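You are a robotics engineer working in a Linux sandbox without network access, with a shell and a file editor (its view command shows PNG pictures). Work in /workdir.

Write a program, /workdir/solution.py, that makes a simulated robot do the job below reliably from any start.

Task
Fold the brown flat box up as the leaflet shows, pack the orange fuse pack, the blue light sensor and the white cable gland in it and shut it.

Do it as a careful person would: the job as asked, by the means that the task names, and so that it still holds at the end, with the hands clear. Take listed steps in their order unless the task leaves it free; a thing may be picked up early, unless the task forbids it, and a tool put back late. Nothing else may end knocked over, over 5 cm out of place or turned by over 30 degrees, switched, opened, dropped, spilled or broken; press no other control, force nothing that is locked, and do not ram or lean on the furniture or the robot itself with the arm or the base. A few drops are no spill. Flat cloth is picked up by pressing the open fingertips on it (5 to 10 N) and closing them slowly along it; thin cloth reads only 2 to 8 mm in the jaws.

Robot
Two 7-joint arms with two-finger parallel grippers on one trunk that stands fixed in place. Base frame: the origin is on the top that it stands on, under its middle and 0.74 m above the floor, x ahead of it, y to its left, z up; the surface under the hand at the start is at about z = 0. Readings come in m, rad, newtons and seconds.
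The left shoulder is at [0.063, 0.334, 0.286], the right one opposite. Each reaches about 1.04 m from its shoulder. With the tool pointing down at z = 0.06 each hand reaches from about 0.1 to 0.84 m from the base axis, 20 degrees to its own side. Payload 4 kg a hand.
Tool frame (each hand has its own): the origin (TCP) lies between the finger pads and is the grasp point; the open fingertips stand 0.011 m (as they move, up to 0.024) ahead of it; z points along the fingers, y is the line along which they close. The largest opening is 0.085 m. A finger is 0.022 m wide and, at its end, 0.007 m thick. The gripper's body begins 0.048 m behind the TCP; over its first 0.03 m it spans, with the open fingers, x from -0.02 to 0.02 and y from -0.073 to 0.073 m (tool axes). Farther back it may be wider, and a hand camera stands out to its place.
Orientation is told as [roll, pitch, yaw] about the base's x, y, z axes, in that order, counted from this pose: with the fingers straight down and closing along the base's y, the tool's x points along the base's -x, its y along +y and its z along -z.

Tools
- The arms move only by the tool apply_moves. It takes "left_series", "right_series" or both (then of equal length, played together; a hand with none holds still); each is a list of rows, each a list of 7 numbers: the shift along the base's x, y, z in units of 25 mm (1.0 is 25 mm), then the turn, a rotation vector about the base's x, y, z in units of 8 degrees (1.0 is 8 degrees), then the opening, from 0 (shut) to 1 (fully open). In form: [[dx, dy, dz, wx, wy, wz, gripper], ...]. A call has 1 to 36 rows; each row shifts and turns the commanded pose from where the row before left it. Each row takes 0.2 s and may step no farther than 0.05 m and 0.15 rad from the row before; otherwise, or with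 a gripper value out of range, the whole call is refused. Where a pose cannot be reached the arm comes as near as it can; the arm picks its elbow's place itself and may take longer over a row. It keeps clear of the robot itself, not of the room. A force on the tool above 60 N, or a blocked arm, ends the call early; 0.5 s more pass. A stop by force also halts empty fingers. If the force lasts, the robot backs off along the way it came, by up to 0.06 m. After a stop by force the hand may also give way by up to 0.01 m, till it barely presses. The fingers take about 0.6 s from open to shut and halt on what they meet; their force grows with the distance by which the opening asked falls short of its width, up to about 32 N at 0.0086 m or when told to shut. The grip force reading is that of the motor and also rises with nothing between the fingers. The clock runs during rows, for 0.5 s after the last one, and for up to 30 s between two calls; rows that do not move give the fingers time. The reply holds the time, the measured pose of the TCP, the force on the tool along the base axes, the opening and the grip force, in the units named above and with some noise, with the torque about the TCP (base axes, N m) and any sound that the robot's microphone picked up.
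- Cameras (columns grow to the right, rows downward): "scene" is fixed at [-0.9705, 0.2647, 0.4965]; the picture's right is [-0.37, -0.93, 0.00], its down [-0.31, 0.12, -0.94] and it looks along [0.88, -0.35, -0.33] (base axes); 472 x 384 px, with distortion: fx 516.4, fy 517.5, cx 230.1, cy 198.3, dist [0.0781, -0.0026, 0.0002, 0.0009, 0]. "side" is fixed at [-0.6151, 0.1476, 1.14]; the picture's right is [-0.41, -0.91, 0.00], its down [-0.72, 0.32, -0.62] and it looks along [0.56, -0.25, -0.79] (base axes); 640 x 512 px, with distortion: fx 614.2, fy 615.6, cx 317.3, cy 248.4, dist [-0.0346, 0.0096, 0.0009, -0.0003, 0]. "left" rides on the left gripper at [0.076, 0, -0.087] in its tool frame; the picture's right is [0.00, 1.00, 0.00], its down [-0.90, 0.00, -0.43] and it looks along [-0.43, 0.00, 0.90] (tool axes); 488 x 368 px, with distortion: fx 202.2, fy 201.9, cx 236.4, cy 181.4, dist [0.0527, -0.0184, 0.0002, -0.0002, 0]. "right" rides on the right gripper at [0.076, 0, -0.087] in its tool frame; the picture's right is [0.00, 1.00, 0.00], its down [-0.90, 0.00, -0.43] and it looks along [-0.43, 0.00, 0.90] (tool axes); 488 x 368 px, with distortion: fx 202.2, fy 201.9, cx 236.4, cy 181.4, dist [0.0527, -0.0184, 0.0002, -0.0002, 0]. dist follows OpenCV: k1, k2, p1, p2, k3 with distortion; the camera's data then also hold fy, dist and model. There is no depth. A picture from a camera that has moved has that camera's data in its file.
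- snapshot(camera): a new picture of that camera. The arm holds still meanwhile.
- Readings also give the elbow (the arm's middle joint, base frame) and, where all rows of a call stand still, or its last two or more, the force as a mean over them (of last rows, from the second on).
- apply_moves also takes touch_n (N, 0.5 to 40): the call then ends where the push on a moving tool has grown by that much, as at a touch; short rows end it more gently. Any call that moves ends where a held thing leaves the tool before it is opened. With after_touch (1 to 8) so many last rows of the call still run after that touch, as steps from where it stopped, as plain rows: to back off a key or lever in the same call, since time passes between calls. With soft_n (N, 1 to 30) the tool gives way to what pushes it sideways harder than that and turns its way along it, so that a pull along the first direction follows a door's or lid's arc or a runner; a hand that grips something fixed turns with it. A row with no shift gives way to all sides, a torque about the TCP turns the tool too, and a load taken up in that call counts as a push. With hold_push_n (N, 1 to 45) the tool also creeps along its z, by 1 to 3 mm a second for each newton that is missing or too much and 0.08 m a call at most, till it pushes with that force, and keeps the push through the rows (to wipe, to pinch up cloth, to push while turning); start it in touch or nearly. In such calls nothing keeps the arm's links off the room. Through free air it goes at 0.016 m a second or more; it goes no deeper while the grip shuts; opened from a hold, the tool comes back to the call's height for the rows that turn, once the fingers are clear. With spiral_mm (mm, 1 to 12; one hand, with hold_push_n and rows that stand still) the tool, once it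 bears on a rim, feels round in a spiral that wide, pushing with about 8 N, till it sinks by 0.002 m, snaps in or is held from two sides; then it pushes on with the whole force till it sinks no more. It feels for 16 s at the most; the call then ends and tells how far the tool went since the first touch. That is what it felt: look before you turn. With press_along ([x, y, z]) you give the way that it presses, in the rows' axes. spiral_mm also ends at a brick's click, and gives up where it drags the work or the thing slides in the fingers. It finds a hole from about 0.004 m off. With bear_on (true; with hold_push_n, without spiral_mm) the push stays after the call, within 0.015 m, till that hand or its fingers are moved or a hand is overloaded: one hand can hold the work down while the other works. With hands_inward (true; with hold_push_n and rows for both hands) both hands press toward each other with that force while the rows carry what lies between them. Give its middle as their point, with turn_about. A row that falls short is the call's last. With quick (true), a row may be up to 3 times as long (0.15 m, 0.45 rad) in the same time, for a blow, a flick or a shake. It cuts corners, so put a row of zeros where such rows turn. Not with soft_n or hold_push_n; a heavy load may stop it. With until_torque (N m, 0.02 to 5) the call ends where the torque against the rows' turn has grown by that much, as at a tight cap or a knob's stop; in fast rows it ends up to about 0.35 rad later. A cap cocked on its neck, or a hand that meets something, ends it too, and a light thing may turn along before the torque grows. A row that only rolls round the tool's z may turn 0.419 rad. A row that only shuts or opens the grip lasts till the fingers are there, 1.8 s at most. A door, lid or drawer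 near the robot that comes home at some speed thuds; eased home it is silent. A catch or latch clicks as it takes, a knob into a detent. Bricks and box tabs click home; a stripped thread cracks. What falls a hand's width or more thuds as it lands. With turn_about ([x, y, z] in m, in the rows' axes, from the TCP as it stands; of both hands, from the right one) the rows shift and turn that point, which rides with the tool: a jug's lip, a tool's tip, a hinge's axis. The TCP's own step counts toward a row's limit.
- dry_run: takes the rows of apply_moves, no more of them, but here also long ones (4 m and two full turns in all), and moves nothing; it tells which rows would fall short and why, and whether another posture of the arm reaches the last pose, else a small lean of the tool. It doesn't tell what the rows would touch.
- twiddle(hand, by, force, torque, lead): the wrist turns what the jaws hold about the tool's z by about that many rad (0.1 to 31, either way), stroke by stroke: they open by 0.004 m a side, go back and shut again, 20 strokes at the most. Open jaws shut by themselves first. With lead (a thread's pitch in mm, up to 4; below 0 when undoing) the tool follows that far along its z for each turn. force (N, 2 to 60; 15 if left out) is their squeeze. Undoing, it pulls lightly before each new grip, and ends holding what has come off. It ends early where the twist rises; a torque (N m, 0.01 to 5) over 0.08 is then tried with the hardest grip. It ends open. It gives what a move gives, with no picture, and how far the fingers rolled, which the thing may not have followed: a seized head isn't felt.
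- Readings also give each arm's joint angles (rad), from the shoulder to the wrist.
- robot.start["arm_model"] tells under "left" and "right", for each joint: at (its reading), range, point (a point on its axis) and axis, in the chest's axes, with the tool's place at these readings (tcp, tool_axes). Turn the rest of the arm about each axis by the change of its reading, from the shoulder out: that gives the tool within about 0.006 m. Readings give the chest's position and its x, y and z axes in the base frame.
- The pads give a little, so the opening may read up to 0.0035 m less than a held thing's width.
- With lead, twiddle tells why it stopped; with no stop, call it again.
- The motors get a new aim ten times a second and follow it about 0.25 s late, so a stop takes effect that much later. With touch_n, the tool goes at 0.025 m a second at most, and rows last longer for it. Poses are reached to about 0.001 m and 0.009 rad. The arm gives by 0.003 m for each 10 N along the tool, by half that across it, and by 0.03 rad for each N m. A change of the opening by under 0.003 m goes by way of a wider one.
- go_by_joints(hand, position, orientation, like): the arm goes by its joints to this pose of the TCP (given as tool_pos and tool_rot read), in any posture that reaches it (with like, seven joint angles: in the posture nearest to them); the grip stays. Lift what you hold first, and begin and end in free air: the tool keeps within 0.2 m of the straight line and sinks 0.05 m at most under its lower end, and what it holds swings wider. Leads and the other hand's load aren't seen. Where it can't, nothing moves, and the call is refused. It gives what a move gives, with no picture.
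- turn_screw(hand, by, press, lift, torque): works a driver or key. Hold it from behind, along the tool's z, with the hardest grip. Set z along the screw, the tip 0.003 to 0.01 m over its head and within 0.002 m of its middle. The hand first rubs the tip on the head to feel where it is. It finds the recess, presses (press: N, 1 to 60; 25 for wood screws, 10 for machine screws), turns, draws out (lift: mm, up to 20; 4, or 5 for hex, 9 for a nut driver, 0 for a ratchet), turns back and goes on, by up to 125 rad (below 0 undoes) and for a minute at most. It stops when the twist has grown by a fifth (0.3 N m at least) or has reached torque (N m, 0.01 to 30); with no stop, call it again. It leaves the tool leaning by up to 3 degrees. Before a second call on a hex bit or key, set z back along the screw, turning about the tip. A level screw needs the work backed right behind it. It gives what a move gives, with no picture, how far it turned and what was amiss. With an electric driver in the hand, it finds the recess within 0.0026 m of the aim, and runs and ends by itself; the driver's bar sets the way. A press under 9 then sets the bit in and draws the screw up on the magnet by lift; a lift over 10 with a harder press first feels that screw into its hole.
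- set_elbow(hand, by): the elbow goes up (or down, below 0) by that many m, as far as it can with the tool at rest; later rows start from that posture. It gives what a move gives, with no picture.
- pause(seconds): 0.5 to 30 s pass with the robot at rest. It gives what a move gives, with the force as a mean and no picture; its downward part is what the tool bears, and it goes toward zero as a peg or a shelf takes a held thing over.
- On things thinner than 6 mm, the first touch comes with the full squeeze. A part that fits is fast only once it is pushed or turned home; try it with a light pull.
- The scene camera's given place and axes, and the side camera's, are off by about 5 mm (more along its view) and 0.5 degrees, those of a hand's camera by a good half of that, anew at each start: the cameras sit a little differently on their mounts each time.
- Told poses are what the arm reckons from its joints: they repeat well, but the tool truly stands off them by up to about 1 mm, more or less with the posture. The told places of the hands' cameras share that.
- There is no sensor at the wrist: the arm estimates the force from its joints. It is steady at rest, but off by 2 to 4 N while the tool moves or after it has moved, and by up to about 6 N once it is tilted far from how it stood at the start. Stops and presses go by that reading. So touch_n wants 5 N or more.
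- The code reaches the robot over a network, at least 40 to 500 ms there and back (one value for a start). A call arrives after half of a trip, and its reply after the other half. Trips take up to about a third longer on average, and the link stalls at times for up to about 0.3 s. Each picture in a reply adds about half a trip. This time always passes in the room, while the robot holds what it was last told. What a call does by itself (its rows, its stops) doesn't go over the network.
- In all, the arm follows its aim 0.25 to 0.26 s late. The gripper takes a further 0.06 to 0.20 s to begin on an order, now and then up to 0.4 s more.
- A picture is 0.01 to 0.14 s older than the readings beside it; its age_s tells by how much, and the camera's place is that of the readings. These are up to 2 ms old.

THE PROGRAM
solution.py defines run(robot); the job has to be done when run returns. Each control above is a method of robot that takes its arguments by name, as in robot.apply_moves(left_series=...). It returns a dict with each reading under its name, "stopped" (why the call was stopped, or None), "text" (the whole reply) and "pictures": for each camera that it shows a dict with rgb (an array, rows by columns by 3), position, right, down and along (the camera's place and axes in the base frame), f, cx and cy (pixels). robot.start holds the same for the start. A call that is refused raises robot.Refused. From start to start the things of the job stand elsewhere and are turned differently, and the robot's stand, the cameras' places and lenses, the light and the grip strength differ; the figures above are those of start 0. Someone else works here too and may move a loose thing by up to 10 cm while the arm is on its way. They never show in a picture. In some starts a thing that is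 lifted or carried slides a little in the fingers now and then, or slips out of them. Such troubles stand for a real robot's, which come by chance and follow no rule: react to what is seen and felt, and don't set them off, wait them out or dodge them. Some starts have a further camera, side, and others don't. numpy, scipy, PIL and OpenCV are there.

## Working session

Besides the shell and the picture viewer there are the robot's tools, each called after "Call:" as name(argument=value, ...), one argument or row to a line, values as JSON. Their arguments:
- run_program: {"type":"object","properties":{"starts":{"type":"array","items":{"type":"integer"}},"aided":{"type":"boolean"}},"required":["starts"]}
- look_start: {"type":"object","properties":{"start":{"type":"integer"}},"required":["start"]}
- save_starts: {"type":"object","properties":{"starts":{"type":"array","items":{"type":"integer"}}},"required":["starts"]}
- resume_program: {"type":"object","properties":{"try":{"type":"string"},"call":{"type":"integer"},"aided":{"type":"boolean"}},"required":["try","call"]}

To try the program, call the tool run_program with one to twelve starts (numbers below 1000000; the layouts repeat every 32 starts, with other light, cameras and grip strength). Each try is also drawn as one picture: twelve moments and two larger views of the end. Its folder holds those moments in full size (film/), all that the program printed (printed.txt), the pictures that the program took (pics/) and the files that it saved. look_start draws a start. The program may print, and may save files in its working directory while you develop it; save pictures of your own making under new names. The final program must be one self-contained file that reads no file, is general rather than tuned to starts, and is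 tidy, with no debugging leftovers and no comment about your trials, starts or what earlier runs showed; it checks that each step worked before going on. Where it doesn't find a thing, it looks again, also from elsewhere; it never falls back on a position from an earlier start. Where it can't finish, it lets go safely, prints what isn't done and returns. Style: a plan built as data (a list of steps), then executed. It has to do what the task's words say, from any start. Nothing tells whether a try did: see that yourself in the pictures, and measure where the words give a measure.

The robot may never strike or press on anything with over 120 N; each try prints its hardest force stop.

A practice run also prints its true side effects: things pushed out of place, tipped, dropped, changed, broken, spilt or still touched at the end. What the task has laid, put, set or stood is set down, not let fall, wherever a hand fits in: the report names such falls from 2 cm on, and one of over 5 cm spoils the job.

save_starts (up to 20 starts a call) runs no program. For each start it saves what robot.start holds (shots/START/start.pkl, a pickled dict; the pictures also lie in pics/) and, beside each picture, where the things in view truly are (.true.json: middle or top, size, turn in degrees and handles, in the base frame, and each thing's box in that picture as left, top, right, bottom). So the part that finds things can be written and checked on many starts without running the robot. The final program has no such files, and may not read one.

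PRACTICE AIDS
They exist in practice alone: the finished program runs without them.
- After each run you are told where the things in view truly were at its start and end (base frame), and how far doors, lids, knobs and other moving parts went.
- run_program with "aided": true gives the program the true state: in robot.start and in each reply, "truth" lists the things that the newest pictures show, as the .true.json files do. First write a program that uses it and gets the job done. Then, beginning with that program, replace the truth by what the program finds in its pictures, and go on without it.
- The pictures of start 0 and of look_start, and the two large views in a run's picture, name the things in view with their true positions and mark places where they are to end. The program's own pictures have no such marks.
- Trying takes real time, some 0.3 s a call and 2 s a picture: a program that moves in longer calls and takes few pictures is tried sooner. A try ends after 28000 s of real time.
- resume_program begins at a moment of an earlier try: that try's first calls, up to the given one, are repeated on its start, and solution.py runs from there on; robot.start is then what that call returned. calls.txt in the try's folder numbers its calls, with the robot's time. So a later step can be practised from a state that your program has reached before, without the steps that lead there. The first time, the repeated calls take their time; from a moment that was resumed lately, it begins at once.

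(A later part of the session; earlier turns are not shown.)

```bash
cd /workdir && sed -n 120,235p src/1_geometry.py
```

```text
        return (gaps.min(1, initial=np.inf).reshape(self.centres.shape[:-1]) - self.radii).min(-1)


def joined(bodies):
    return Balls(np.concatenate([b.centres for b in bodies], -2), np.concatenate([b.radii for b in bodies]))


def dots(points, radius=0.0):
    return Balls(np.reshape(points, (-1, 3)), np.full(np.size(points) // 3, radius))


# ---------------------------------------------------------------- the things

CARD = 3.0
WALL_TOP = 54.0
BENCH_HALF = np.array([650.0, 360.0])
LEAFLET_FACE = np.array([[-210, -96.5, 0], [210, -96.5, 0], [210, 56, 265], [-210, 56, 265]])
LEAFLET = np.vstack([LEAFLET_FACE, [[-210, 96.5, 0], [210, 96.5, 0]]])


class Part(NamedTuple):
    """A thing to pack: its length, width and height as it lies, and its place in the box."""
    size: tuple
    slot: tuple


PARTS = {"orange fuse pack": Part((62, 38, 17), (-42, -2, 0)), "blue light sensor": Part((50, 36, 18), (42, -2, 0)),
         "white cable gland": Part((38, 21, 20), (0, 41, 90))}


class Panel:
    """A convex piece of the blank, hinged to its parent along its first edge."""

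    def __init__(self, parent, outline):
        corners = np.c_[np.array(outline, float), np.full(len(outline), CARD / 2)]
        self.parent, self.corners = parent, corners
        winding = np.sign(np.cross(corners[1] - corners[0], corners[2] - corners[1])[2])
        edges = unit(np.roll(corners, -1, 0) - corners) * winding
        self.axis = edges[0]
        self.normals = np.vstack([np.cross(edges, Z), Z, -Z])
        self.offsets = np.r_[(self.normals[:-2] * corners).sum(1), CARD, 0]
        self.rim, ways = rim(corners, 7)
        self.outward = np.cross(ways * winding, Z)
        self.on_hinge = np.abs((self.rim - corners[0]) @ self.normals[0]) < 0.1
        low, high = corners.min(0), corners.max(0)
        inner = grid(np.arange(low[0] + 11, high[0], 22), np.arange(low[1] + 11, high[1], 22), [CARD / 2])
        self.inner = inner[(inner @ self.normals.T < self.offsets).all(1)]


def blank():
    def strip(parent, half, start, end):
        return Panel(parent, [(-half, start), (half, start), (half, end), (-half, end)])

    panels = {
        "floor": strip(None, 96.5, -81.6, 81.6),
        "front wall": strip("floor", 98, -81.6, -132.6),
        "wall top": strip("front wall", 97, -132.6, -139.4),
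        "inner wall": strip("wall top", 93, -139.4, -188.5),
        "back wall": strip("floor", 98, 81.6, 132.4),
        "lid": strip("back wall", 92.2, 132.4, 285.2),
        "flap": Panel("lid", [(-88, 285.2), (88, 285.2), (76, 329), (-76, 329)]),
    }
    wing = np.array([(92.2, 279), (92.2, 137), (108, 144), (121, 155), (131, 169), (136, 185), (136, 261)])
    ear = np.array([(99.5, 78.2), (146, 78.2), (146, 117.2), (136, 136.7), (99.5, 136.7)])
    side = np.array([(96.5, -78.2), (96.5, 78.2), (148, 78.2), (148, -78.2)])
    for name, sx in SIDES.items():
        panels[f"{name} side"] = Panel("floor", side * [sx, 1])
        panels[f"{name} wing"] = Panel("lid", wing * [sx, 1])
        for end, sy in ENDS.items():
            panels[f"{name} {end} ear"] = Panel(f"{name} side", ear * [sx, sy])
    return panels


SIDES = {"left": -1, "right": 1}
ENDS = {"front": -1, "back": 1}
PANELS = blank()


def fold(angles, place=(0, 0, 0)):
    """For each panel the rotation and shift that take its flat points to where they are."""
    frames = {"floor": (spin(place[2]), np.array([place[0], place[1], 0.0]))}
    for name, panel in PANELS.items():
        if panel.parent:
            R, t = frames[panel.parent]
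            if angles.get(name):
                Q = turn(panel.axis, angles[name])
                R, t = R @ Q, t + R @ (panel.corners[0] - Q @ panel.corners[0])
            frames[name] = R, t
    return frames


def card_points(angles, names=PANELS):
    """Points all over the named panels, in the box frame."""
    frames = fold(angles)
    return np.vstack([np.vstack([PANELS[n].rim[::2], PANELS[n].corners, PANELS[n].inner]) @ frames[n][0].T
                      + frames[n][1] for n in names])


def branch(name):
    """A panel and all that hang on it."""
    return [name] + [n for child, panel in PANELS.items() if panel.parent == name for n in branch(child)]


def cast(origin, rays, frames, names=PANELS):
    """The number of the first panel that each ray meets (-1 for none) and how far away it is."""
    label, depth = np.full(len(rays), -1), np.full(len(rays), np.inf)
    for i, (name, panel) in enumerate(PANELS.items()):
        if name in names:
            R, t = frames[name]
            slope = (panel.normals @ R.T) @ rays.T
            slope[np.abs(slope) < 1e-9] = 1e-9
            reach = (panel.offsets - panel.normals @ R.T @ (origin - t))[:, None] / slope
            enter = np.where(slope < 0, reach, 0).max(0)
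            hit = (enter < np.where(slope > 0, reach, np.inf).min(0)) & (enter < depth)
            label[hit], depth[hit] = i, enter[hit]
    return label, depth
```

```bash
cd /workdir && sed -i '/^WALL_TOP = 54.0$/d' src/1_geometry.py && ./build && python3 unused.py && cp main.py main_069.py && cp main.py solution.py && python3 -c "import solution"
```

```text
unused def run
```

Call:
run_program(
  starts=[65,68,69,72,77,79,80,81,82,83,86,88],
)

```text
start 65: the program ran to its end; ended at 948 s after 413 calls; force stops 0; side effects: none; picture: runs/069_start65/film.png
truly, at the start (base frame, m): brown flat box middle [0.217, -0.406, 0.002], turned 42.0 degrees; orange fuse pack middle [0.401, -0.614, 0.009], turned 144.0 degrees; brown flat box inside top [0.216, -0.404, 0.003], turned 42.0 degrees; blue light sensor middle [0.43, -0.51, 0.009], turned -157.0 degrees; white cable gland middle [0.586, -0.514, 0.01], turned -26.0 degrees; leaflet middle [0.585, -0.146, 0.133], turned -40.0 degrees; brown flat box inner wall middle [0.327, -0.528, 0.002], turned to -0.0 degrees (shut 90.0, open 0.0); brown flat box wall top middle [0.308, -0.507, 0.002], turned to -0.0 degrees (shut 90.0, open 0.0); brown flat box front wall middle [0.289, -0.486, 0.002], turned to -0.0 degrees (shut 90.0, open 0.0); brown flat box left front ear middle [0.198, -0.567, 0.002], turned to -0.0 degrees (shut 90.0, open 0.0); brown flat box right front ear middle [0.38, -0.404, 0.002], turned to -0.0 degrees (shut 90.0, open 0.0); brown flat box left side middle [0.126, -0.487, 0.002], turned to -0.0 degrees (shut 90.0, open 0.0); brown flat box right side middle [0.308, -0.324, 0.002], turned to 0.0 degrees (shut 90.0, open 0.0); brown flat box right back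 ear middle [0.237, -0.245, 0.002], turned to 0.0 degrees (shut 90.0, open 0.0)
truly, at the end (base frame, m): brown flat box middle [0.38, -0.375, 0.002], turned 11.0 degrees; orange fuse pack middle [0.343, -0.387, 0.012], turned -169.0 degrees; brown flat box inside top [0.38, -0.373, 0.003], turned 11.0 degrees; blue light sensor middle [0.412, -0.372, 0.012], turned -168.0 degrees; white cable gland middle [0.374, -0.338, 0.013], turned -78.0 degrees; brown flat box wall top middle [0.396, -0.452, 0.053], turned to 88.8 degrees (shut 90.0, open 0.0); brown flat box front wall middle [0.396, -0.455, 0.027], turned to 89.4 degrees (shut 90.0, open 0.0); brown flat box lid middle [0.379, -0.369, 0.049], turned to 93.4 degrees (shut 90.0, open 0.0); brown flat box inner wall middle [0.395, -0.448, 0.028], turned to 90.4 degrees (shut 90.0, open 0.0); brown flat box lid flap middle [0.394, -0.444, 0.025], turned to 86.7 degrees (shut 90.0, open 0.0); brown flat box back wall middle [0.364, -0.294, 0.027], turned to 89.1 degrees (shut 90.0, open 0.0); brown flat box right front ear middle [0.462, -0.438, 0.027], turned to 89.6 degrees (shut 90.0, open 0.0); brown flat box left front ear middle [0.33, -0.465, 0.027], turned to 89.6 degrees (shut 90.0, open 0.0); brown flat box right back ear middle [0.431, -0.285, 0.027], turned to 89.5 degrees (shut 90.0, open 0.0); brown flat box left back ear middle [0.298, -0.311, 0.027], turned to 89.7 degrees (shut 90.0, open 0.0); brown flat box right lid wing middle [0.467, -0.354, 0.03], turned to 98.9 degrees (shut 90.0, open 0.0)
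truly, parts that move: brown flat box inner wall turns from 90 (shut) to 0 (open) degrees: -0 at the start, -0 to 109.7 on the way, 90.4 at the end; brown flat box wall top turns from 90 (shut) to 0 (open) degrees: -0 at the start, -0.1 to 97.8 on the way, 88.8 at the end; brown flat box front wall turns from 90 (shut) to 0 (open) degrees: -0 at the start, -0.1 to 91 on the way, 89.4 at the end; brown flat box left front ear turns from 90 (shut) to 0 (open) degrees: -0 at the start, -34.6 to 148.3 on the way, 89.6 at the end; brown flat box right front ear turns from 90 (shut) to 0 (open) degrees: -0 at the start, -22.3 to 146.2 on the way, 89.6 at the end; brown flat box left side turns from 90 (shut) to 0 (open) degrees: -0 at the start, -0 to 150.3 on the way, 90.2 at the end; brown flat box right side turns from 90 (shut) to 0 (open) degrees: 0 at the start, 0 to 146.1 on the way, 89.1 at the end; brown flat box right back ear turns from 90 (shut) to 0 (open) degrees: 0 at the start, -22.6 to 148.3 on the way, 89.5 at the end
done: fold the sides up
done: turn the left back ear in
done: turn the right back ear in
done: turn the left front ear in
done: turn the right front ear in
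done: crease the front wall
done: roll the inner wall in and lock its tabs
done: see that the left back ear is still in
done: see that the right back ear is still in
done: fold the lid's wings
done: fold the lid's flap
done: fold the back wall up
done: pack the orange fuse pack
done: pack the blue light sensor
done: pack the white cable gland
done: shut the lid

start 68: the program ran to its end; ended at 973 s after 407 calls; force stops 0; side effects: none; picture: runs/069_start68/film.png
truly, at the start (base frame, m): brown flat box middle [0.288, -0.399, 0.002], turned 79.0 degrees; orange fuse pack middle [0.414, -0.663, 0.009], turned 160.0 degrees; brown flat box inside top [0.287, -0.399, 0.003], turned 79.0 degrees; blue light sensor middle [0.535, -0.418, 0.009], turned 75.0 degrees; white cable gland middle [0.476, -0.554, 0.01], turned 7.0 degrees; leaflet middle [0.49, -0.08, 0.133], turned -62.0 degrees; brown flat box left front ear middle [0.37, -0.54, 0.002], turned to -0.0 degrees (shut 90.0, open 0.0); brown flat box front wall middle [0.394, -0.42, 0.002], turned to -0.0 degrees (shut 90.0, open 0.0); brown flat box wall top middle [0.422, -0.426, 0.002], turned to -0.0 degrees (shut 90.0, open 0.0); brown flat box inner wall middle [0.45, -0.432, 0.002], turned to -0.0 degrees (shut 90.0, open 0.0); brown flat box left side middle [0.264, -0.519, 0.002], turned to 0.0 degrees (shut 90.0, open 0.0); brown flat box right front ear middle [0.418, -0.301, 0.002], turned to -0.0 degrees (shut 90.0, open 0.0); brown flat box right side middle [0.312, -0.279, 0.002], turned to 0.0 degrees (shut 90.0, open 0.0); brown flat box left back ear middle [0.16, -0.498, 0.002], turned to 0.0 degrees (shut 90.0, open 0.0); brown flat box back wall middle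 [0.183, -0.378, 0.002], turned to -0.0 degrees (shut 90.0, open 0.0); brown flat box right back ear middle [0.208, -0.258, 0.002], turned to 0.0 degrees (shut 90.0, open 0.0)
truly, at the end (base frame, m): brown flat box middle [0.361, -0.389, 0.002], turned 37.0 degrees; orange fuse pack middle [0.329, -0.418, 0.012], turned 38.0 degrees; brown flat box inside top [0.36, -0.388, 0.003], turned 37.0 degrees; blue light sensor middle [0.399, -0.364, 0.012], turned 38.0 degrees; white cable gland middle [0.336, -0.355, 0.013], turned -52.0 degrees; brown flat box wall top middle [0.409, -0.451, 0.053], turned to 87.5 degrees (shut 90.0, open 0.0); brown flat box front wall middle [0.411, -0.454, 0.027], turned to 89.4 degrees (shut 90.0, open 0.0); brown flat box inner wall middle [0.407, -0.448, 0.028], turned to 91.6 degrees (shut 90.0, open 0.0); brown flat box lid middle [0.357, -0.383, 0.049], turned to 94.7 degrees (shut 90.0, open 0.0); brown flat box lid flap middle [0.404, -0.445, 0.025], turned to 85.0 degrees (shut 90.0, open 0.0); brown flat box back wall middle [0.311, -0.323, 0.027], turned to 87.7 degrees (shut 90.0, open 0.0); brown flat box left front ear middle [0.356, -0.492, 0.027], turned to 89.6 degrees (shut 90.0, open 0.0); brown flat box right front ear middle [0.462, -0.41, 0.027], turned to 89.6 degrees (shut 90.0, open 0.0); brown flat box right back ear middle [0.368, -0.285, 0.027], turned to 89.5 degrees (shut 90.0, open 0.0); brown flat box left back ear middle [0.26, -0.368, 0.027], turned to 89.7 degrees (shut 90.0, open 0.0); brown flat box right lid wing middle [0.429, -0.331, 0.03], turned to 98.8 degrees (shut 90.0, open 0.0)
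truly, parts that move: brown flat box left front ear turns from 90 (shut) to 0 (open) degrees: -0 at the start, -47.9 to 148.2 on the way, 89.6 at the end; brown flat box front wall turns from 90 (shut) to 0 (open) degrees: -0 at the start, -0.1 to 90.6 on the way, 89.4 at the end; brown flat box wall top turns from 90 (shut) to 0 (open) degrees: -0 at the start, -0 to 98.2 on the way, 87.5 at the end; brown flat box inner wall turns from 90 (shut) to 0 (open) degrees: -0 at the start, -0 to 109.7 on the way, 91.6 at the end; brown flat box left side turns from 90 (shut) to 0 (open) degrees: 0 at the start, 0 to 154 on the way, 89.2 at the end; brown flat box right front ear turns from 90 (shut) to 0 (open) degrees: -0 at the start, -34.7 to 152.3 on the way, 89.6 at the end; brown flat box right side turns from 90 (shut) to 0 (open) degrees: 0 at the start, -0.1 to 150.3 on the way, 89.9 at the end; brown flat box left back ear turns from 90 (shut) to 0 (open) degrees: 0 at the start, -48.3 to 156.6 on the way, 89.7 at the end
done: fold the sides up
done: turn the left back ear in
done: turn the right back ear in
done: turn the left front ear in
done: turn the right front ear in
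done: crease the front wall
done: roll the inner wall in and lock its tabs
done: see that the left back ear is still in
done: see that the right back ear is still in
done: fold the lid's wings
done: fold the lid's flap
done: fold the back wall up
done: pack the orange fuse pack
done: pack the blue light sensor
done: pack the white cable gland
done: shut the lid

start 69: the program ran to its end; ended at 246 s after 123 calls; force stops 0; side effects: none; picture: runs/069_start69/film.png
truly, at the start (base frame, m): brown flat box middle [0.01, 0.155, 0.002], turned 8.0 degrees; orange fuse pack middle [0.175, -0.063, 0.009], turned -150.0 degrees; brown flat box inside top [0.01, 0.156, 0.003], turned 8.0 degrees; blue light sensor middle [0.013, -0.137, 0.009], turned -140.0 degrees; white cable gland middle [0.098, -0.168, 0.01], turned -98.0 degrees; leaflet middle [0.328, 0.309, 0.133], turned -89.0 degrees; brown flat box right front ear middle [0.146, 0.065, 0.002], turned to -0.0 degrees (shut 90.0, open 0.0); brown flat box right side middle [0.131, 0.171, 0.002], turned to 0.0 degrees (shut 90.0, open 0.0); brown flat box right back ear middle [0.116, 0.277, 0.002], turned to 0.0 degrees (shut 90.0, open 0.0)
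truly, at the end (base frame, m): brown flat box middle [0.037, 0.034, 0.002], turned 9.0 degrees; orange fuse pack middle [0.412, -0.039, 0.009], turned -150.0 degrees; brown flat box inside top [0.036, 0.035, 0.003], turned 9.0 degrees; blue light sensor middle [0.44, -0.158, 0.009], turned -134.0 degrees; white cable gland middle [0.441, -0.267, 0.01], turned -93.0 degrees; brown flat box right side middle [0.158, 0.052, 0.002], turned to 0.0 degrees (shut 90.0, open 0.0); brown flat box right back ear middle [0.141, 0.157, 0.002], turned to 0.0 degrees (shut 90.0, open 0.0); brown flat box right front ear middle [0.173, -0.054, 0.002], turned to 0.0 degrees (shut 90.0, open 0.0); brown flat box back wall middle [0.021, 0.14, 0.002], turned to -0.0 degrees (shut 90.0, open 0.0); brown flat box right lid wing middle [0.115, 0.26, 0.002], turned to 0.5 degrees (shut 90.0, open 0.0); brown flat box front wall middle [0.053, -0.072, 0.002], turned to -0.0 degrees (shut 90.0, open 0.0); leaflet middle [0.328, 0.309, 0.133], turned -89.0 degrees; brown flat box wall top middle [0.057, -0.101, 0.002], turned to 0.0 degrees (shut 90.0, open 0.0); brown flat box lid middle [0.005, 0.241, 0.002], turned to 0.0 degrees (shut 90.0, open 0.0); brown flat box inner wall middle [0.061, -0.129, 0.002], turned to 0.0 degrees (shut 90.0, open 0.0); brown flat box left side middle [-0.084, 0.015, 0.002], turned to 0.1 degrees (shut 90.0, open 0.0)
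truly, parts that move: brown flat box right front ear turns from 90 (shut) to 0 (open) degrees: -0 at the start, -0 to -0 on the way, 0 at the end; brown flat box right side turns from 90 (shut) to 0 (open) degrees: 0 at the start, 0 to 0 on the way, 0 at the end; brown flat box right back ear turns from 90 (shut) to 0 (open) degrees: 0 at the start, 0 to 0 on the way, 0 at the end; brown flat box wall top turns from 90 (shut) to 0 (open) degrees: -0 at the start, -0 to -0 on the way, 0 at the end; brown flat box front wall turns from 90 (shut) to 0 (open) degrees: -0 at the start, -0 to -0 on the way, -0 at the end; brown flat box inner wall turns from 90 (shut) to 0 (open) degrees: -0 at the start, -0 to -0 on the way, 0 at the end; brown flat box left front ear turns from 90 (shut) to 0 (open) degrees: -0 at the start, -0 to 0.1 on the way, 0.1 at the end; brown flat box back wall turns from 90 (shut) to 0 (open) degrees: -0 at the start, -0.1 to -0 on the way, -0 at the end
moving the blue light sensor: the fingers are empty
fold the sides up: the hands do not reach the work
fold the sides up: not yet as it should be
fold the sides up: the hands do not reach the work
fold the sides up: not yet as it should be
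fold the sides up: the hands do not reach the work
fold the sides up: not yet as it should be
fold the sides up: the hands do not reach the work
fold the sides up: not yet as it should be
fold the sides up: the hands do not reach the work
fold the sides up: not yet as it should be
fold the sides up: the hands do not reach the work
fold the sides up: not yet as it should be
fold the sides up: the hands do not reach the work
fold the sides up: not yet as it should be
fold the sides up: the hands do not reach the work
fold the sides up: not yet as it should be
not done: fold the sides up; turn the left back ear in; turn the right back ear in; turn the left front ear in; turn the right front ear in; crease the front wall; roll the inner wall in and lock its tabs; see that the left back ear is still in; see that the right back ear is still in; fold the lid's wings; fold the lid's flap; fold the back wall up; pack the orange fuse pack; pack the blue light sensor; pack the white cable gland; shut the lid

start 72: the program ran to its end; ended at 1357 s after 564 calls; force stops 0; side effects: none; picture: runs/069_start72/film.png
truly, at the start (base frame, m): brown flat box middle [0.162, -0.143, 0.002], turned -178.0 degrees; orange fuse pack middle [0.08, 0.179, 0.009], turned -92.0 degrees; brown flat box inside top [0.162, -0.145, 0.003], turned -178.0 degrees; blue light sensor middle [0.202, 0.117, 0.009], turned 72.0 degrees; white cable gland middle [0.012, 0.103, 0.01], turned 70.0 degrees; brown flat box left back ear middle [0.287, -0.246, 0.002], turned to 0.0 degrees (shut 90.0, open 0.0); brown flat box left side middle [0.284, -0.14, 0.002], turned to -0.0 degrees (shut 90.0, open 0.0); brown flat box left front ear middle [0.281, -0.032, 0.002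], turned to -0.0 degrees (shut 90.0, open 0.0); brown flat box left lid wing middle [0.279, -0.352, 0.002], turned to 0.0 degrees (shut 90.0, open 0.0); brown flat box inner wall middle [0.157, 0.022, 0.002], turned to -0.0 degrees (shut 90.0, open 0.0); brown flat box wall top middle [0.158, -0.007, 0.002], turned to -0.0 degrees (shut 90.0, open 0.0); brown flat box front wall middle [0.159, -0.036, 0.002], turned to -0.0 degrees (shut 90.0, open 0.0); brown flat box back wall middle [0.165, -0.25, 0.002], turned to -0.0 degrees (shut 90.0, open 0.0); brown flat box lid middle [0.167, -0.352, 0.002], turned to 0.0 degrees (shut 90.0, open 0.0)
truly, at the end (base frame, m): brown flat box middle [0.109, 0.129, 0.002], turned -125.0 degrees; orange fuse pack middle [0.127, 0.163, 0.012], turned -126.0 degrees; brown flat box inside top [0.11, 0.128, 0.003], turned -125.0 degrees; blue light sensor middle [0.078, 0.093, 0.012], turned -126.0 degrees; brown flat box wall top middle [0.044, 0.174, 0.053], turned to 87.5 degrees (shut 90.0, open 0.0); brown flat box front wall middle [0.041, 0.176, 0.027], turned to 89.4 degrees (shut 90.0, open 0.0); brown flat box lid middle [0.114, 0.125, 0.051], turned to 93.5 degrees (shut 90.0, open 0.0); brown flat box inner wall middle [0.047, 0.172, 0.028], turned to 91.7 degrees (shut 90.0, open 0.0); brown flat box lid flap middle [0.051, 0.169, 0.028], turned to 86.2 degrees (shut 90.0, open 0.0); brown flat box back wall middle [0.176, 0.082, 0.027], turned to 87.7 degrees (shut 90.0, open 0.0); brown flat box left front ear middle [0.083, 0.229, 0.027], turned to 89.6 degrees (shut 90.0, open 0.0); brown flat box right front ear middle [0.006, 0.119, 0.027], turned to 89.6 degrees (shut 90.0, open 0.0); brown flat box right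 back ear middle [0.134, 0.029, 0.027], turned to 89.5 degrees (shut 90.0, open 0.0); brown flat box left back ear middle [0.212, 0.14, 0.027], turned to 89.6 degrees (shut 90.0, open 0.0); brown flat box right lid wing middle [0.061, 0.054, 0.031], turned to 99.9 degrees (shut 90.0, open 0.0); brown flat box left lid wing middle [0.163, 0.2, 0.031], turned to 98.0 degrees (shut 90.0, open 0.0)
truly, parts that move: brown flat box left back ear turns from 90 (shut) to 0 (open) degrees: 0 at the start, -66.7 to 158.3 on the way, 89.6 at the end; brown flat box left side turns from 90 (shut) to 0 (open) degrees: -0 at the start, -0 to 158.9 on the way, 89.6 at the end; brown flat box left front ear turns from 90 (shut) to 0 (open) degrees: -0 at the start, -66.3 to 147.8 on the way, 89.6 at the end; brown flat box left lid wing turns from 90 (shut) to 0 (open) degrees: 0 at the start, 0 to 167.3 on the way, 98 at the end; brown flat box inner wall turns from 90 (shut) to 0 (open) degrees: -0 at the start, -0 to 107.1 on the way, 91.7 at the end; brown flat box wall top turns from 90 (shut) to 0 (open) degrees: -0 at the start, -0 to 98.2 on the way, 87.5 at the end; brown flat box front wall turns from 90 (shut) to 0 (open) degrees: -0 at the start, -0.1 to 90.6 on the way, 89.4 at the end; brown flat box back wall turns from 90 (shut) to 0 (open) degrees: -0 at the start, -1.9 to 90.5 on the way, 87.7 at the end
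fold the sides up: stopped in row 20 (left hand): the arm was blocked; the commanded pose is now the measured one
fold the sides up: not yet as it should be
done: fold the sides up
done: turn the left back ear in
done: turn the right back ear in
done: turn the left front ear in
done: turn the right front ear in
done: crease the front wall
done: roll the inner wall in and lock its tabs
done: see that the left back ear is still in
done: see that the right back ear is still in
done: fold the lid's wings
done: fold the lid's flap
done: fold the back wall up
done: pack the orange fuse pack
moving the blue light sensor: stopped in row 13 (right hand): the held thing left the tool; the commanded pose is now the measured one
done: pack the blue light sensor
done: pack the white cable gland
done: shut the lid

start 77: the program ran to its end; ended at 951 s after 436 calls; force stops 0; side effects: none; picture: runs/069_start77/film.png
truly, at the start (base frame, m): brown flat box middle [0.191, -0.212, 0.002], turned 44.0 degrees; orange fuse pack middle [0.329, -0.494, 0.009], turned 84.0 degrees; brown flat box inside top [0.19, -0.211, 0.003], turned 44.0 degrees; blue light sensor middle [0.245, -0.525, 0.009], turned -26.0 degrees; white cable gland middle [0.421, -0.393, 0.01], turned -33.0 degrees; leaflet middle [0.285, 0.082, 0.133], turned -38.0 degrees; brown flat box right side middle [0.279, -0.127, 0.002], turned to 0.0 degrees (shut 90.0, open 0.0); brown flat box right front ear middle [0.353, -0.205, 0.002], turned to -0.0 degrees (shut 90.0, open 0.0); brown flat box right back ear middle [0.204, -0.051, 0.002], turned to 0.0 degrees (shut 90.0, open 0.0); brown flat box inner wall middle [0.305, -0.33, 0.002], turned to -0.0 degrees (shut 90.0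, open 0.0); brown flat box wall top middle [0.285, -0.31, 0.002], turned to -0.0 degrees (shut 90.0, open 0.0); brown flat box front wall middle [0.265, -0.289, 0.002], turned to -0.0 degrees (shut 90.0, open 0.0); brown flat box right lid wing middle [0.123, 0.018, 0.002], turned to 0.0 degrees (shut 90.0, open 0.0); brown flat box left front ear middle [0.178, -0.374, 0.002], turned to -0.0 degrees (shut 90.0, open 0.0); brown flat box back wall middle [0.116, -0.135, 0.002], turned to -0.0 degrees (shut 90.0, open 0.0)
truly, at the end (base frame, m): brown flat box middle [0.398, -0.38, 0.002], turned 24.0 degrees; orange fuse pack middle [0.362, -0.4, 0.012], turned 25.0 degrees; brown flat box inside top [0.398, -0.378, 0.003], turned 24.0 degrees; blue light sensor middle [0.445, -0.363, 0.012], turned 23.0 degrees; white cable gland middle [0.385, -0.347, 0.013], turned -64.0 degrees; brown flat box wall top middle [0.431, -0.452, 0.053], turned to 88.7 degrees (shut 90.0, open 0.0); brown flat box front wall middle [0.432, -0.455, 0.027], turned to 89.4 degrees (shut 90.0, open 0.0); brown flat box inner wall middle [0.429, -0.448, 0.028], turned to 90.5 degrees (shut 90.0, open 0.0); brown flat box lid flap middle [0.428, -0.445, 0.026], turned to 87.6 degrees (shut 90.0, open 0.0); brown flat box lid middle [0.396, -0.375, 0.05], turned to 92.5 degrees (shut 90.0, open 0.0); brown flat box back wall middle [0.365, -0.305, 0.027], turned to 89.6 degrees (shut 90.0, open 0.0); brown flat box right front ear middle [0.492, -0.424, 0.027], turned to 89.6 degrees (shut 90.0, open 0.0); brown flat box right back ear middle [0.429, -0.28, 0.027], turned to 89.7 degrees (shut 90.0, open 0.0); brown flat box left back ear middle [0.304, -0.336, 0.027], turned to 89.6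 degrees (shut 90.0, open 0.0); brown flat box right lid wing middle [0.479, -0.341, 0.03], turned to 98.7 degrees (shut 90.0, open 0.0); brown flat box left lid wing middle [0.316, -0.414, 0.03], turned to 96.9 degrees (shut 90.0, open 0.0)
truly, parts that move: brown flat box right side turns from 90 (shut) to 0 (open) degrees: 0 at the start, 0 to 147.9 on the way, 89.1 at the end; brown flat box right front ear turns from 90 (shut) to 0 (open) degrees: -0 at the start, -27.2 to 149.3 on the way, 89.6 at the end; brown flat box right back ear turns from 90 (shut) to 0 (open) degrees: 0 at the start, -27.5 to 147.6 on the way, 89.7 at the end; brown flat box inner wall turns from 90 (shut) to 0 (open) degrees: -0 at the start, -0 to 107.4 on the way, 90.5 at the end; brown flat box wall top turns from 90 (shut) to 0 (open) degrees: -0 at the start, -0 to 98.5 on the way, 88.7 at the end; brown flat box front wall turns from 90 (shut) to 0 (open) degrees: -0 at the start, -0.1 to 90.6 on the way, 89.4 at the end; brown flat box right lid wing turns from 90 (shut) to 0 (open) degrees: 0 at the start, 0 to 168.8 on the way, 98.7 at the end; brown flat box left front ear turns from 90 (shut) to 0 (open) degrees: -0 at the start, -42.8 to 147.8 on the way, 89.6 at the end
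done: fold the sides up
done: turn the left back ear in
done: turn the right back ear in
done: turn the left front ear in
done: turn the right front ear in
done: crease the front wall
done: roll the inner wall in and lock its tabs
done: see that the left back ear is still in
done: see that the right back ear is still in
done: fold the lid's wings
done: fold the lid's flap
done: fold the back wall up
done: pack the orange fuse pack
done: pack the blue light sensor
done: pack the white cable gland
done: shut the lid

start 79: the program ran to its end; ended at 882 s after 408 calls; force stops 0; side effects: none; picture: runs/069_start79/film.png
truly, at the start (base frame, m): brown flat box middle [0.283, -0.359, 0.002], turned 57.0 degrees; orange fuse pack middle [0.634, -0.437, 0.009], turned 48.0 degrees; brown flat box inside top [0.282, -0.358, 0.003], turned 57.0 degrees; blue light sensor middle [0.411, -0.638, 0.009], turned -105.0 degrees; white cable gland middle [0.449, -0.563, 0.01], turned -66.0 degrees; leaflet middle [0.468, -0.079, 0.133], turned -35.0 degrees; brown flat box inner wall middle [0.422, -0.448, 0.002], turned to -0.0 degrees (shut 90.0, open 0.0); brown flat box wall top middle [0.398, -0.433, 0.002], turned to -0.0 degrees (shut 90.0, open 0.0); brown flat box front wall middle [0.374, -0.417, 0.002], turned to -0.0 degrees (shut 90.0, open 0.0); brown flat box left front ear middle [0.308, -0.52, 0.002], turned to -0.0 degrees (shut 90.0, open 0.0); brown flat box right back ear middle [0.259, -0.199, 0.002], turned to 0.0 degrees (shut 90.0, open 0.0); brown flat box right side middle [0.349, -0.257, 0.002], turned to 0.0 degrees (shut 90.0, open 0.0); brown flat box right front ear middle [0.44, -0.315, 0.002], turned to -0.0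 degrees (shut 90.0, open 0.0); brown flat box left side middle [0.217, -0.462, 0.002], turned to 0.0 degrees (shut 90.0, open 0.0); brown flat box right lid wing middle [0.165, -0.151, 0.002], turned to 0.0 degrees (shut 90.0, open 0.0); brown flat box back wall middle [0.193, -0.301, 0.002], turned to -0.0 degrees (shut 90.0, open 0.0)
truly, at the end (base frame, m): brown flat box middle [0.386, -0.378, 0.002], turned 46.0 degrees; orange fuse pack middle [0.36, -0.411, 0.012], turned 46.0 degrees; brown flat box inside top [0.384, -0.376, 0.003], turned 46.0 degrees; blue light sensor middle [0.416, -0.355, 0.012], turned -135.0 degrees; white cable gland middle [0.357, -0.351, 0.013], turned -45.0 degrees; brown flat box wall top middle [0.442, -0.432, 0.053], turned to 88.8 degrees (shut 90.0, open 0.0); brown flat box front wall middle [0.445, -0.435, 0.027], turned to 89.4 degrees (shut 90.0, open 0.0); brown flat box lid middle [0.381, -0.373, 0.049], turned to 94.7 degrees (shut 90.0, open 0.0); brown flat box inner wall middle [0.439, -0.43, 0.028], turned to 90.4 degrees (shut 90.0, open 0.0); brown flat box lid flap middle [0.436, -0.426, 0.025], turned to 85.0 degrees (shut 90.0, open 0.0); brown flat box back wall middle [0.326, -0.32, 0.027], turned to 87.7 degrees (shut 90.0, open 0.0); brown flat box left front ear middle [0.395, -0.481, 0.027], turned to 89.6 degrees (shut 90.0, open 0.0); brown flat box right front ear middle [0.489, -0.384, 0.027], turned to 89.6 degrees (shut 90.0, open 0.0); brown flat box right back ear middle [0.377, -0.274, 0.027], turned to 89.5 degrees (shut 90.0, open 0.0); brown flat box left back ear middle [0.282, -0.372, 0.027], turned to 89.5 degrees (shut 90.0, open 0.0); brown flat box right lid wing middle [0.444,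 -0.311, 0.03], turned to 98.9 degrees (shut 90.0, open 0.0)
truly, parts that move: brown flat box inner wall turns from 90 (shut) to 0 (open) degrees: -0 at the start, -0 to 108.3 on the way, 90.4 at the end; brown flat box wall top turns from 90 (shut) to 0 (open) degrees: -0 at the start, -0 to 98 on the way, 88.8 at the end; brown flat box front wall turns from 90 (shut) to 0 (open) degrees: -0 at the start, -0.1 to 90.6 on the way, 89.4 at the end; brown flat box left front ear turns from 90 (shut) to 0 (open) degrees: -0 at the start, -49.8 to 144.1 on the way, 89.6 at the end; brown flat box right back ear turns from 90 (shut) to 0 (open) degrees: 0 at the start, -32.1 to 146.9 on the way, 89.5 at the end; brown flat box right side turns from 90 (shut) to 0 (open) degrees: 0 at the start, 0 to 149.5 on the way, 90 at the end; brown flat box right front ear turns from 90 (shut) to 0 (open) degrees: -0 at the start, -31.7 to 147.1 on the way, 89.6 at the end; brown flat box left side turns from 90 (shut) to 0 (open) degrees: 0 at the start, 0 to 154.6 on the way, 89.8 at the end
done: fold the sides up
done: turn the left back ear in
done: turn the right back ear in
done: turn the left front ear in
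done: turn the right front ear in
done: crease the front wall
done: roll the inner wall in and lock its tabs
done: see that the left back ear is still in
done: see that the right back ear is still in
done: fold the lid's wings
done: fold the lid's flap
done: fold the back wall up
moving the orange fuse pack: stopped in row 8 (right hand): the held thing left the tool; the commanded pose is now the measured one
moving the orange fuse pack: the fingers are empty
done: pack the orange fuse pack
done: pack the blue light sensor
done: pack the white cable gland
done: shut the lid

start 80: the program ran to its end; ended at 911 s after 397 calls; force stops 0; side effects: none; picture: runs/069_start80/film.png
truly, at the start (base frame, m): brown flat box middle [0.358, -0.433, 0.002], turned 69.0 degrees; orange fuse pack middle [0.629, -0.543, 0.009], turned 68.0 degrees; brown flat box inside top [0.357, -0.432, 0.003], turned 69.0 degrees; blue light sensor middle [0.627, -0.412, 0.009], turned 5.0 degrees; white cable gland middle [0.465, -0.587, 0.01], turned -41.0 degrees; leaflet middle [0.494, -0.124, 0.133], turned -36.0 degrees; brown flat box left front ear middle [0.415, -0.585, 0.002], turned to -0.0 degrees (shut 90.0, open 0.0); brown flat box wall top middle [0.486, -0.481, 0.002], turned to 0.0 degrees (shut 90.0, open 0.0); brown flat box front wall middle [0.459, -0.471, 0.002], turned to -0.0 degrees (shut 90.0, open 0.0); brown flat box inner wall middle [0.512, -0.491, 0.002], turned to 0.0 degrees (shut 90.0, open 0.0); brown flat box left side middle [0.315, -0.547, 0.002], turned to 0.0 degrees (shut 90.0, open 0.0); brown flat box right front ear middle [0.502, -0.357, 0.002], turned to -0.0 degrees (shut 90.0, open 0.0); brown flat box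 right back ear middle [0.302, -0.28, 0.002], turned to 0.0 degrees (shut 90.0, open 0.0); brown flat box right side middle [0.402, -0.318, 0.002], turned to 0.0 degrees (shut 90.0, open 0.0); brown flat box left back ear middle [0.215, -0.508, 0.002], turned to 0.0 degrees (shut 90.0, open 0.0); brown flat box right lid wing middle [0.2, -0.252, 0.002], turned to 0.0 degrees (shut 90.0, open 0.0)
truly, at the end (base frame, m): brown flat box middle [0.366, -0.39, 0.002], turned 40.0 degrees; orange fuse pack middle [0.336, -0.421, 0.012], turned 41.0 degrees; brown flat box inside top [0.365, -0.388, 0.003], turned 40.0 degrees; blue light sensor middle [0.408, -0.36, 0.012], turned 39.0 degrees; white cable gland middle [0.341, -0.361, 0.013], turned -48.0 degrees; brown flat box wall top middle [0.416, -0.45, 0.053], turned to 89.2 degrees (shut 90.0, open 0.0); brown flat box front wall middle [0.418, -0.453, 0.027], turned to 89.4 degrees (shut 90.0, open 0.0); brown flat box lid middle [0.362, -0.384, 0.05], turned to 94.5 degrees (shut 90.0, open 0.0); brown flat box inner wall middle [0.414, -0.447, 0.028], turned to 90.0 degrees (shut 90.0, open 0.0); brown flat box lid flap middle [0.411, -0.444, 0.025], turned to 85.2 degrees (shut 90.0, open 0.0); brown flat box back wall middle [0.313, -0.326, 0.027], turned to 87.7 degrees (shut 90.0, open 0.0); brown flat box right front ear middle [0.468, -0.407, 0.027], turned to 89.6 degrees (shut 90.0, open 0.0); brown flat box left front ear middle [0.365, -0.493, 0.027], turned to 89.6 degrees (shut 90.0, open 0.0); brown flat box left back ear middle [0.264, -0.373, 0.027], turned to 89.5 degrees (shut 90.0, open 0.0); brown flat box right back ear middle [0.368, -0.286, 0.027], turned to 89.6 degrees (shut 90.0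, open 0.0); brown flat box left lid wing middle [0.295, -0.443, 0.03], turned to 98.1 degrees (shut 90.0, open 0.0)
truly, parts that move: brown flat box left front ear turns from 90 (shut) to 0 (open) degrees: -0 at the start, -37.6 to 147.2 on the way, 89.6 at the end; brown flat box wall top turns from 90 (shut) to 0 (open) degrees: 0 at the start, 0 to 98.2 on the way, 89.2 at the end; brown flat box front wall turns from 90 (shut) to 0 (open) degrees: -0 at the start, -0.1 to 90.7 on the way, 89.4 at the end; brown flat box inner wall turns from 90 (shut) to 0 (open) degrees: 0 at the start, 0 to 108.2 on the way, 90 at the end; brown flat box left side turns from 90 (shut) to 0 (open) degrees: 0 at the start, 0 to 151.1 on the way, 90.1 at the end; brown flat box right front ear turns from 90 (shut) to 0 (open) degrees: -0 at the start, -27.8 to 151.3 on the way, 89.6 at the end; brown flat box right back ear turns from 90 (shut) to 0 (open) degrees: 0 at the start, -28 to 148.1 on the way, 89.6 at the end; brown flat box right side turns from 90 (shut) to 0 (open) degrees: 0 at the start, 0 to 148.4 on the way, 89.1 at the end
done: fold the sides up
done: turn the left back ear in
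done: turn the right back ear in
done: turn the left front ear in
done: turn the right front ear in
done: crease the front wall
done: roll the inner wall in and lock its tabs
done: see that the left back ear is still in
done: see that the right back ear is still in
done: fold the lid's wings
done: fold the lid's flap
done: fold the back wall up
done: pack the orange fuse pack
done: pack the blue light sensor
done: pack the white cable gland
done: shut the lid

start 81: the program ran to its end; ended at 849 s after 387 calls; force stops 0; side effects: none; picture: runs/069_start81/film.png
truly, at the start (base frame, m): brown flat box middle [0.276, -0.357, 0.002], turned 64.0 degrees; orange fuse pack middle [0.639, -0.52, 0.009], turned -157.0 degrees; brown flat box inside top [0.275, -0.356, 0.003], turned 64.0 degrees; blue light sensor middle [0.5, -0.552, 0.009], turned 136.0 degrees; white cable gland middle [0.524, -0.395, 0.01], turned -5.0 degrees; leaflet middle [0.543, -0.11, 0.133], turned -45.0 degrees; brown flat box inner wall middle [0.424, -0.43, 0.002], turned to -0.0 degrees (shut 90.0, open 0.0); brown flat box wall top middle [0.398, -0.417, 0.002], turned to -0.0 degrees (shut 90.0, open 0.0); brown flat box front wall middle [0.373, -0.404, 0.002], turned to -0.0 degrees (shut 90.0, open 0.0); brown flat box left front ear middle [0.318, -0.514, 0.002], turned to -0.0 degrees (shut 90.0, open 0.0); brown flat box right side middle [0.331, -0.247, 0.002], turned to 0.0 degrees (shut 90.0, open 0.0); brown flat box right back ear middle [0.235, -0.2, 0.002], turned to 0.0 degrees (shut 90.0, open 0.0); brown flat box right front ear middle [0.427, -0.295, 0.002], turned to -0.0 degrees (shut 90.0, open 0.0); brown flat box right lid wing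 middle [0.136, -0.162, 0.002], turned to 0.0 degrees (shut 90.0, open 0.0); brown flat box left side middle [0.222, -0.466, 0.002], turned to 0.0 degrees (shut 90.0, open 0.0); brown flat box back wall middle [0.18, -0.309, 0.002], turned to -0.0 degrees (shut 90.0, open 0.0)
truly, at the end (base frame, m): brown flat box middle [0.34, -0.38, 0.002], turned 2.0 degrees; orange fuse pack middle [0.303, -0.387, 0.012], turned 2.0 degrees; brown flat box inside top [0.34, -0.378, 0.003], turned 2.0 degrees; blue light sensor middle [0.378, -0.384, 0.012], turned -178.0 degrees; white cable gland middle [0.336, -0.347, 0.013], turned -88.0 degrees; brown flat box wall top middle [0.344, -0.458, 0.053], turned to 86.9 degrees (shut 90.0, open 0.0); brown flat box front wall middle [0.344, -0.462, 0.027], turned to 89.4 degrees (shut 90.0, open 0.0); brown flat box lid middle [0.34, -0.373, 0.049], turned to 94.7 degrees (shut 90.0, open 0.0); brown flat box inner wall middle [0.343, -0.454, 0.028], turned to 92.3 degrees (shut 90.0, open 0.0); brown flat box lid flap middle [0.343, -0.45, 0.025], turned to 85.0 degrees (shut 90.0, open 0.0); brown flat box back wall middle [0.337, -0.297, 0.027], turned to 87.7 degrees (shut 90.0, open 0.0); brown flat box left front ear middle [0.276, -0.461, 0.027], turned to 89.6 degrees (shut 90.0, open 0.0); brown flat box right front ear middle [0.411, -0.455, 0.027], turned to 89.6 degrees (shut 90.0, open 0.0); brown flat box right back ear middle [0.405, -0.299, 0.027], turned to 89.5 degrees (shut 90.0, open 0.0); brown flat box left back ear middle [0.269, -0.304, 0.027], turned to 89.5 degrees (shut 90.0, open 0.0); brown flat box right lid wing middle [0.429, -0.372, 0.03], turned to 98.6 degrees (shut 90.0, open 0.0)
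truly, parts that move: brown flat box inner wall turns from 90 (shut) to 0 (open) degrees: -0 at the start, -0 to 107.4 on the way, 92.3 at the end; brown flat box wall top turns from 90 (shut) to 0 (open) degrees: -0 at the start, -0 to 98.4 on the way, 86.9 at the end; brown flat box front wall turns from 90 (shut) to 0 (open) degrees: -0 at the start, -0.1 to 90.5 on the way, 89.4 at the end; brown flat box left front ear turns from 90 (shut) to 0 (open) degrees: -0 at the start, -50.8 to 147.2 on the way, 89.6 at the end; brown flat box right side turns from 90 (shut) to 0 (open) degrees: 0 at the start, 0 to 149.6 on the way, 89 at the end; brown flat box right back ear turns from 90 (shut) to 0 (open) degrees: 0 at the start, -32.5 to 149.4 on the way, 89.5 at the end; brown flat box right front ear turns from 90 (shut) to 0 (open) degrees: -0 at the start, -32.1 to 150 on the way, 89.6 at the end; brown flat box right lid wing turns from 90 (shut) to 0 (open) degrees: 0 at the start, 0 to 168.1 on the way, 98.6 at the end
done: fold the sides up
done: turn the left back ear in
done: turn the right back ear in
done: turn the left front ear in
done: turn the right front ear in
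done: crease the front wall
done: roll the inner wall in and lock its tabs
done: see that the left back ear is still in
done: see that the right back ear is still in
done: fold the lid's wings
done: fold the lid's flap
done: fold the back wall up
done: pack the orange fuse pack
done: pack the blue light sensor
done: pack the white cable gland
done: shut the lid

start 82: the program ran to its end; ended at 830 s after 404 calls; force stops 0; side effects: none; picture: runs/069_start82/film.png
truly, at the start (base frame, m): brown flat box middle [0.279, -0.381, 0.002], turned 70.0 degrees; orange fuse pack middle [0.509, -0.659, 0.009], turned 132.0 degrees; brown flat box inside top [0.277, -0.381, 0.003], turned 70.0 degrees; blue light sensor middle [0.496, -0.454, 0.009], turned 19.0 degrees; white cable gland middle [0.59, -0.477, 0.01], turned -1.0 degrees; leaflet middle [0.531, -0.09, 0.133], turned -43.0 degrees; brown flat box inner wall middle [0.434, -0.437, 0.002], turned to -0.0 degrees (shut 90.0, open 0.0); brown flat box wall top middle [0.407, -0.427, 0.002], turned to -0.0 degrees (shut 90.0, open 0.0); brown flat box left front ear middle [0.339, -0.533, 0.002], turned to -0.0 degrees (shut 90.0, open 0.0); brown flat box front wall middle [0.38, -0.418, 0.002], turned to -0.0 degrees (shut 90.0, open 0.0); brown flat box right front ear middle [0.421, -0.303, 0.002], turned to -0.0 degrees (shut 90.0, open 0.0); brown flat box left side middle [0.237, -0.496, 0.002], turned to 0.0 degrees (shut 90.0, open 0.0); brown flat box right side middle [0.32, -0.266, 0.002], turned to 0.0 degrees (shut 90.0, open 0.0)
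truly, at the end (base frame, m): brown flat box middle [0.378, -0.383, 0.002], turned 10.0 degrees; orange fuse pack middle [0.342, -0.397, 0.012], turned -169.0 degrees; brown flat box inside top [0.378, -0.381, 0.003], turned 10.0 degrees; blue light sensor middle [0.428, -0.385, 0.012], turned 10.0 degrees; white cable gland middle [0.371, -0.347, 0.013], turned -80.0 degrees; brown flat box wall top middle [0.392, -0.46, 0.053], turned to 86.1 degrees (shut 90.0, open 0.0); brown flat box front wall middle [0.392, -0.464, 0.027], turned to 89.5 degrees (shut 90.0, open 0.0); brown flat box lid middle [0.377, -0.376, 0.049], turned to 94.6 degrees (shut 90.0, open 0.0); brown flat box inner wall middle [0.391, -0.457, 0.028], turned to 93.1 degrees (shut 90.0, open 0.0); brown flat box lid flap middle [0.39, -0.452, 0.025], turned to 85.1 degrees (shut 90.0, open 0.0); brown flat box back wall middle [0.364, -0.302, 0.027], turned to 87.8 degrees (shut 90.0, open 0.0); brown flat box right front ear middle [0.458, -0.449, 0.027], turned to 89.6 degrees (shut 90.0, open 0.0); brown flat box left front ear middle [0.325, -0.472, 0.027], turned to 89.6 degrees (shut 90.0, open 0.0); brown flat box right back ear middle [0.432, -0.294, 0.027], turned to 89.5 degrees (shut 90.0, open 0.0); brown flat box left back ear middle [0.298, -0.317, 0.027], turned to 89.5 degrees (shut 90.0, open 0.0); brown flat box right lid wing middle [0.466, -0.363, 0.03], turned to 98.4 degrees (shut 90.0, open 0.0)
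truly, parts that move: brown flat box inner wall turns from 90 (shut) to 0 (open) degrees: -0 at the start, -0 to 109 on the way, 93.1 at the end; brown flat box wall top turns from 90 (shut) to 0 (open) degrees: -0 at the start, -0 to 98.1 on the way, 86.1 at the end; brown flat box left front ear turns from 90 (shut) to 0 (open) degrees: -0 at the start, -49.1 to 148.4 on the way, 89.6 at the end; brown flat box front wall turns from 90 (shut) to 0 (open) degrees: -0 at the start, -0.1 to 90.6 on the way, 89.5 at the end; brown flat box right front ear turns from 90 (shut) to 0 (open) degrees: -0 at the start, -33.1 to 145.8 on the way, 89.6 at the end; brown flat box left side turns from 90 (shut) to 0 (open) degrees: 0 at the start, 0 to 154.4 on the way, 89.8 at the end; brown flat box right side turns from 90 (shut) to 0 (open) degrees: 0 at the start, -0.1 to 149.9 on the way, 88.9 at the end; brown flat box right back ear turns from 90 (shut) to 0 (open) degrees: 0 at the start, -33.5 to 151.3 on the way, 89.5 at the end
done: fold the sides up
done: turn the left back ear in
done: turn the right back ear in
done: turn the left front ear in
done: turn the right front ear in
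done: crease the front wall
done: roll the inner wall in and lock its tabs
done: see that the left back ear is still in
done: see that the right back ear is still in
done: fold the lid's wings
done: fold the lid's flap
done: fold the back wall up
done: pack the orange fuse pack
moving the blue light sensor: the fingers are empty
done: pack the blue light sensor
done: pack the white cable gland
done: shut the lid

start 83: the program ran to its end; ended at 917 s after 443 calls; force stops 0; side effects: none; picture: runs/069_start83/film.png
truly, at the start (base frame, m): brown flat box middle [0.252, -0.28, 0.002], turned 43.0 degrees; orange fuse pack middle [0.384, -0.541, 0.009], turned 100.0 degrees; brown flat box inside top [0.25, -0.279, 0.003], turned 43.0 degrees; blue light sensor middle [0.53, -0.35, 0.009], turned 115.0 degrees; white cable gland middle [0.501, -0.448, 0.01], turned -22.0 degrees; leaflet middle [0.354, 0.036, 0.133], turned -26.0 degrees; brown flat box inner wall middle [0.364, -0.401, 0.002], turned to -0.0 degrees (shut 90.0, open 0.0); brown flat box wall top middle [0.344, -0.38, 0.002], turned to -0.0 degrees (shut 90.0, open 0.0); brown flat box left front ear middle [0.235, -0.442, 0.002], turned to -0.0 degrees (shut 90.0, open 0.0); brown flat box front wall middle [0.325, -0.359, 0.002], turned to -0.0 degrees (shut 90.0, open 0.0); brown flat box right side middle [0.341, -0.197, 0.002], turned to 0.0 degrees (shut 90.0, open 0.0); brown flat box right front ear middle [0.414, -0.276, 0.002], turned to -0.0 degrees (shut 90.0, open 0.0); brown flat box right back ear middle [0.268, -0.119, 0.002], turned to 0.0 degrees (shut 90.0, open 0.0); brown flat box left side middle [0.162, -0.363, 0.002], turned to 0.0 degrees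 (shut 90.0, open 0.0)
truly, at the end (base frame, m): brown flat box middle [0.395, -0.381, 0.002], turned 27.0 degrees; orange fuse pack middle [0.355, -0.405, 0.012], turned 27.0 degrees; brown flat box inside top [0.394, -0.38, 0.003], turned 27.0 degrees; blue light sensor middle [0.431, -0.367, 0.012], turned -155.0 degrees; white cable gland middle [0.379, -0.346, 0.013], turned -65.0 degrees; brown flat box wall top middle [0.43, -0.451, 0.053], turned to 89.6 degrees (shut 90.0, open 0.0); brown flat box front wall middle [0.432, -0.454, 0.027], turned to 89.4 degrees (shut 90.0, open 0.0); brown flat box inner wall middle [0.428, -0.448, 0.027], turned to 89.6 degrees (shut 90.0, open 0.0); brown flat box lid middle [0.392, -0.376, 0.05], turned to 93.7 degrees (shut 90.0, open 0.0); brown flat box lid flap middle [0.427, -0.444, 0.025], turned to 86.2 degrees (shut 90.0, open 0.0); brown flat box back wall middle [0.358, -0.308, 0.027], turned to 88.5 degrees (shut 90.0, open 0.0); brown flat box left front ear middle [0.37, -0.481, 0.027], turned to 89.6 degrees (shut 90.0, open 0.0); brown flat box right front ear middle [0.49, -0.421, 0.027], turned to 89.6 degrees (shut 90.0, open 0.0); brown flat box right back ear middle [0.421, -0.28, 0.027], turned to 89.5 degrees (shut 90.0, open 0.0); brown flat box left back ear middle [0.299, -0.342, 0.027], turned to 89.8 degrees (shut 90.0, open 0.0); brown flat box right lid wing middle [0.473, -0.338, 0.03], turned to 98.0 degrees (shut 90.0, open 0.0)
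truly, parts that move: brown flat box inner wall turns from 90 (shut) to 0 (open) degrees: -0 at the start, -0 to 109 on the way, 89.6 at the end; brown flat box wall top turns from 90 (shut) to 0 (open) degrees: -0 at the start, -0 to 98.3 on the way, 89.6 at the end; brown flat box left front ear turns from 90 (shut) to 0 (open) degrees: -0 at the start, -43.6 to 146.9 on the way, 89.6 at the end; brown flat box front wall turns from 90 (shut) to 0 (open) degrees: -0 at the start, -0.1 to 90.7 on the way, 89.4 at the end; brown flat box right side turns from 90 (shut) to 0 (open) degrees: 0 at the start, 0 to 148.5 on the way, 89.2 at the end; brown flat box right front ear turns from 90 (shut) to 0 (open) degrees: -0 at the start, -28 to 147.2 on the way, 89.6 at the end; brown flat box right back ear turns from 90 (shut) to 0 (open) degrees: 0 at the start, -28.2 to 148.8 on the way, 89.5 at the end; brown flat box left side turns from 90 (shut) to 0 (open) degrees: 0 at the start, 0 to 152.8 on the way, 89.3 at the end
done: fold the sides up
done: turn the left back ear in
done: turn the right back ear in
done: turn the left front ear in
done: turn the right front ear in
done: crease the front wall
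done: roll the inner wall in and lock its tabs
done: see that the left back ear is still in
done: see that the right back ear is still in
done: fold the lid's wings
done: fold the lid's flap
done: fold the back wall up
done: pack the orange fuse pack
done: pack the blue light sensor
done: pack the white cable gland
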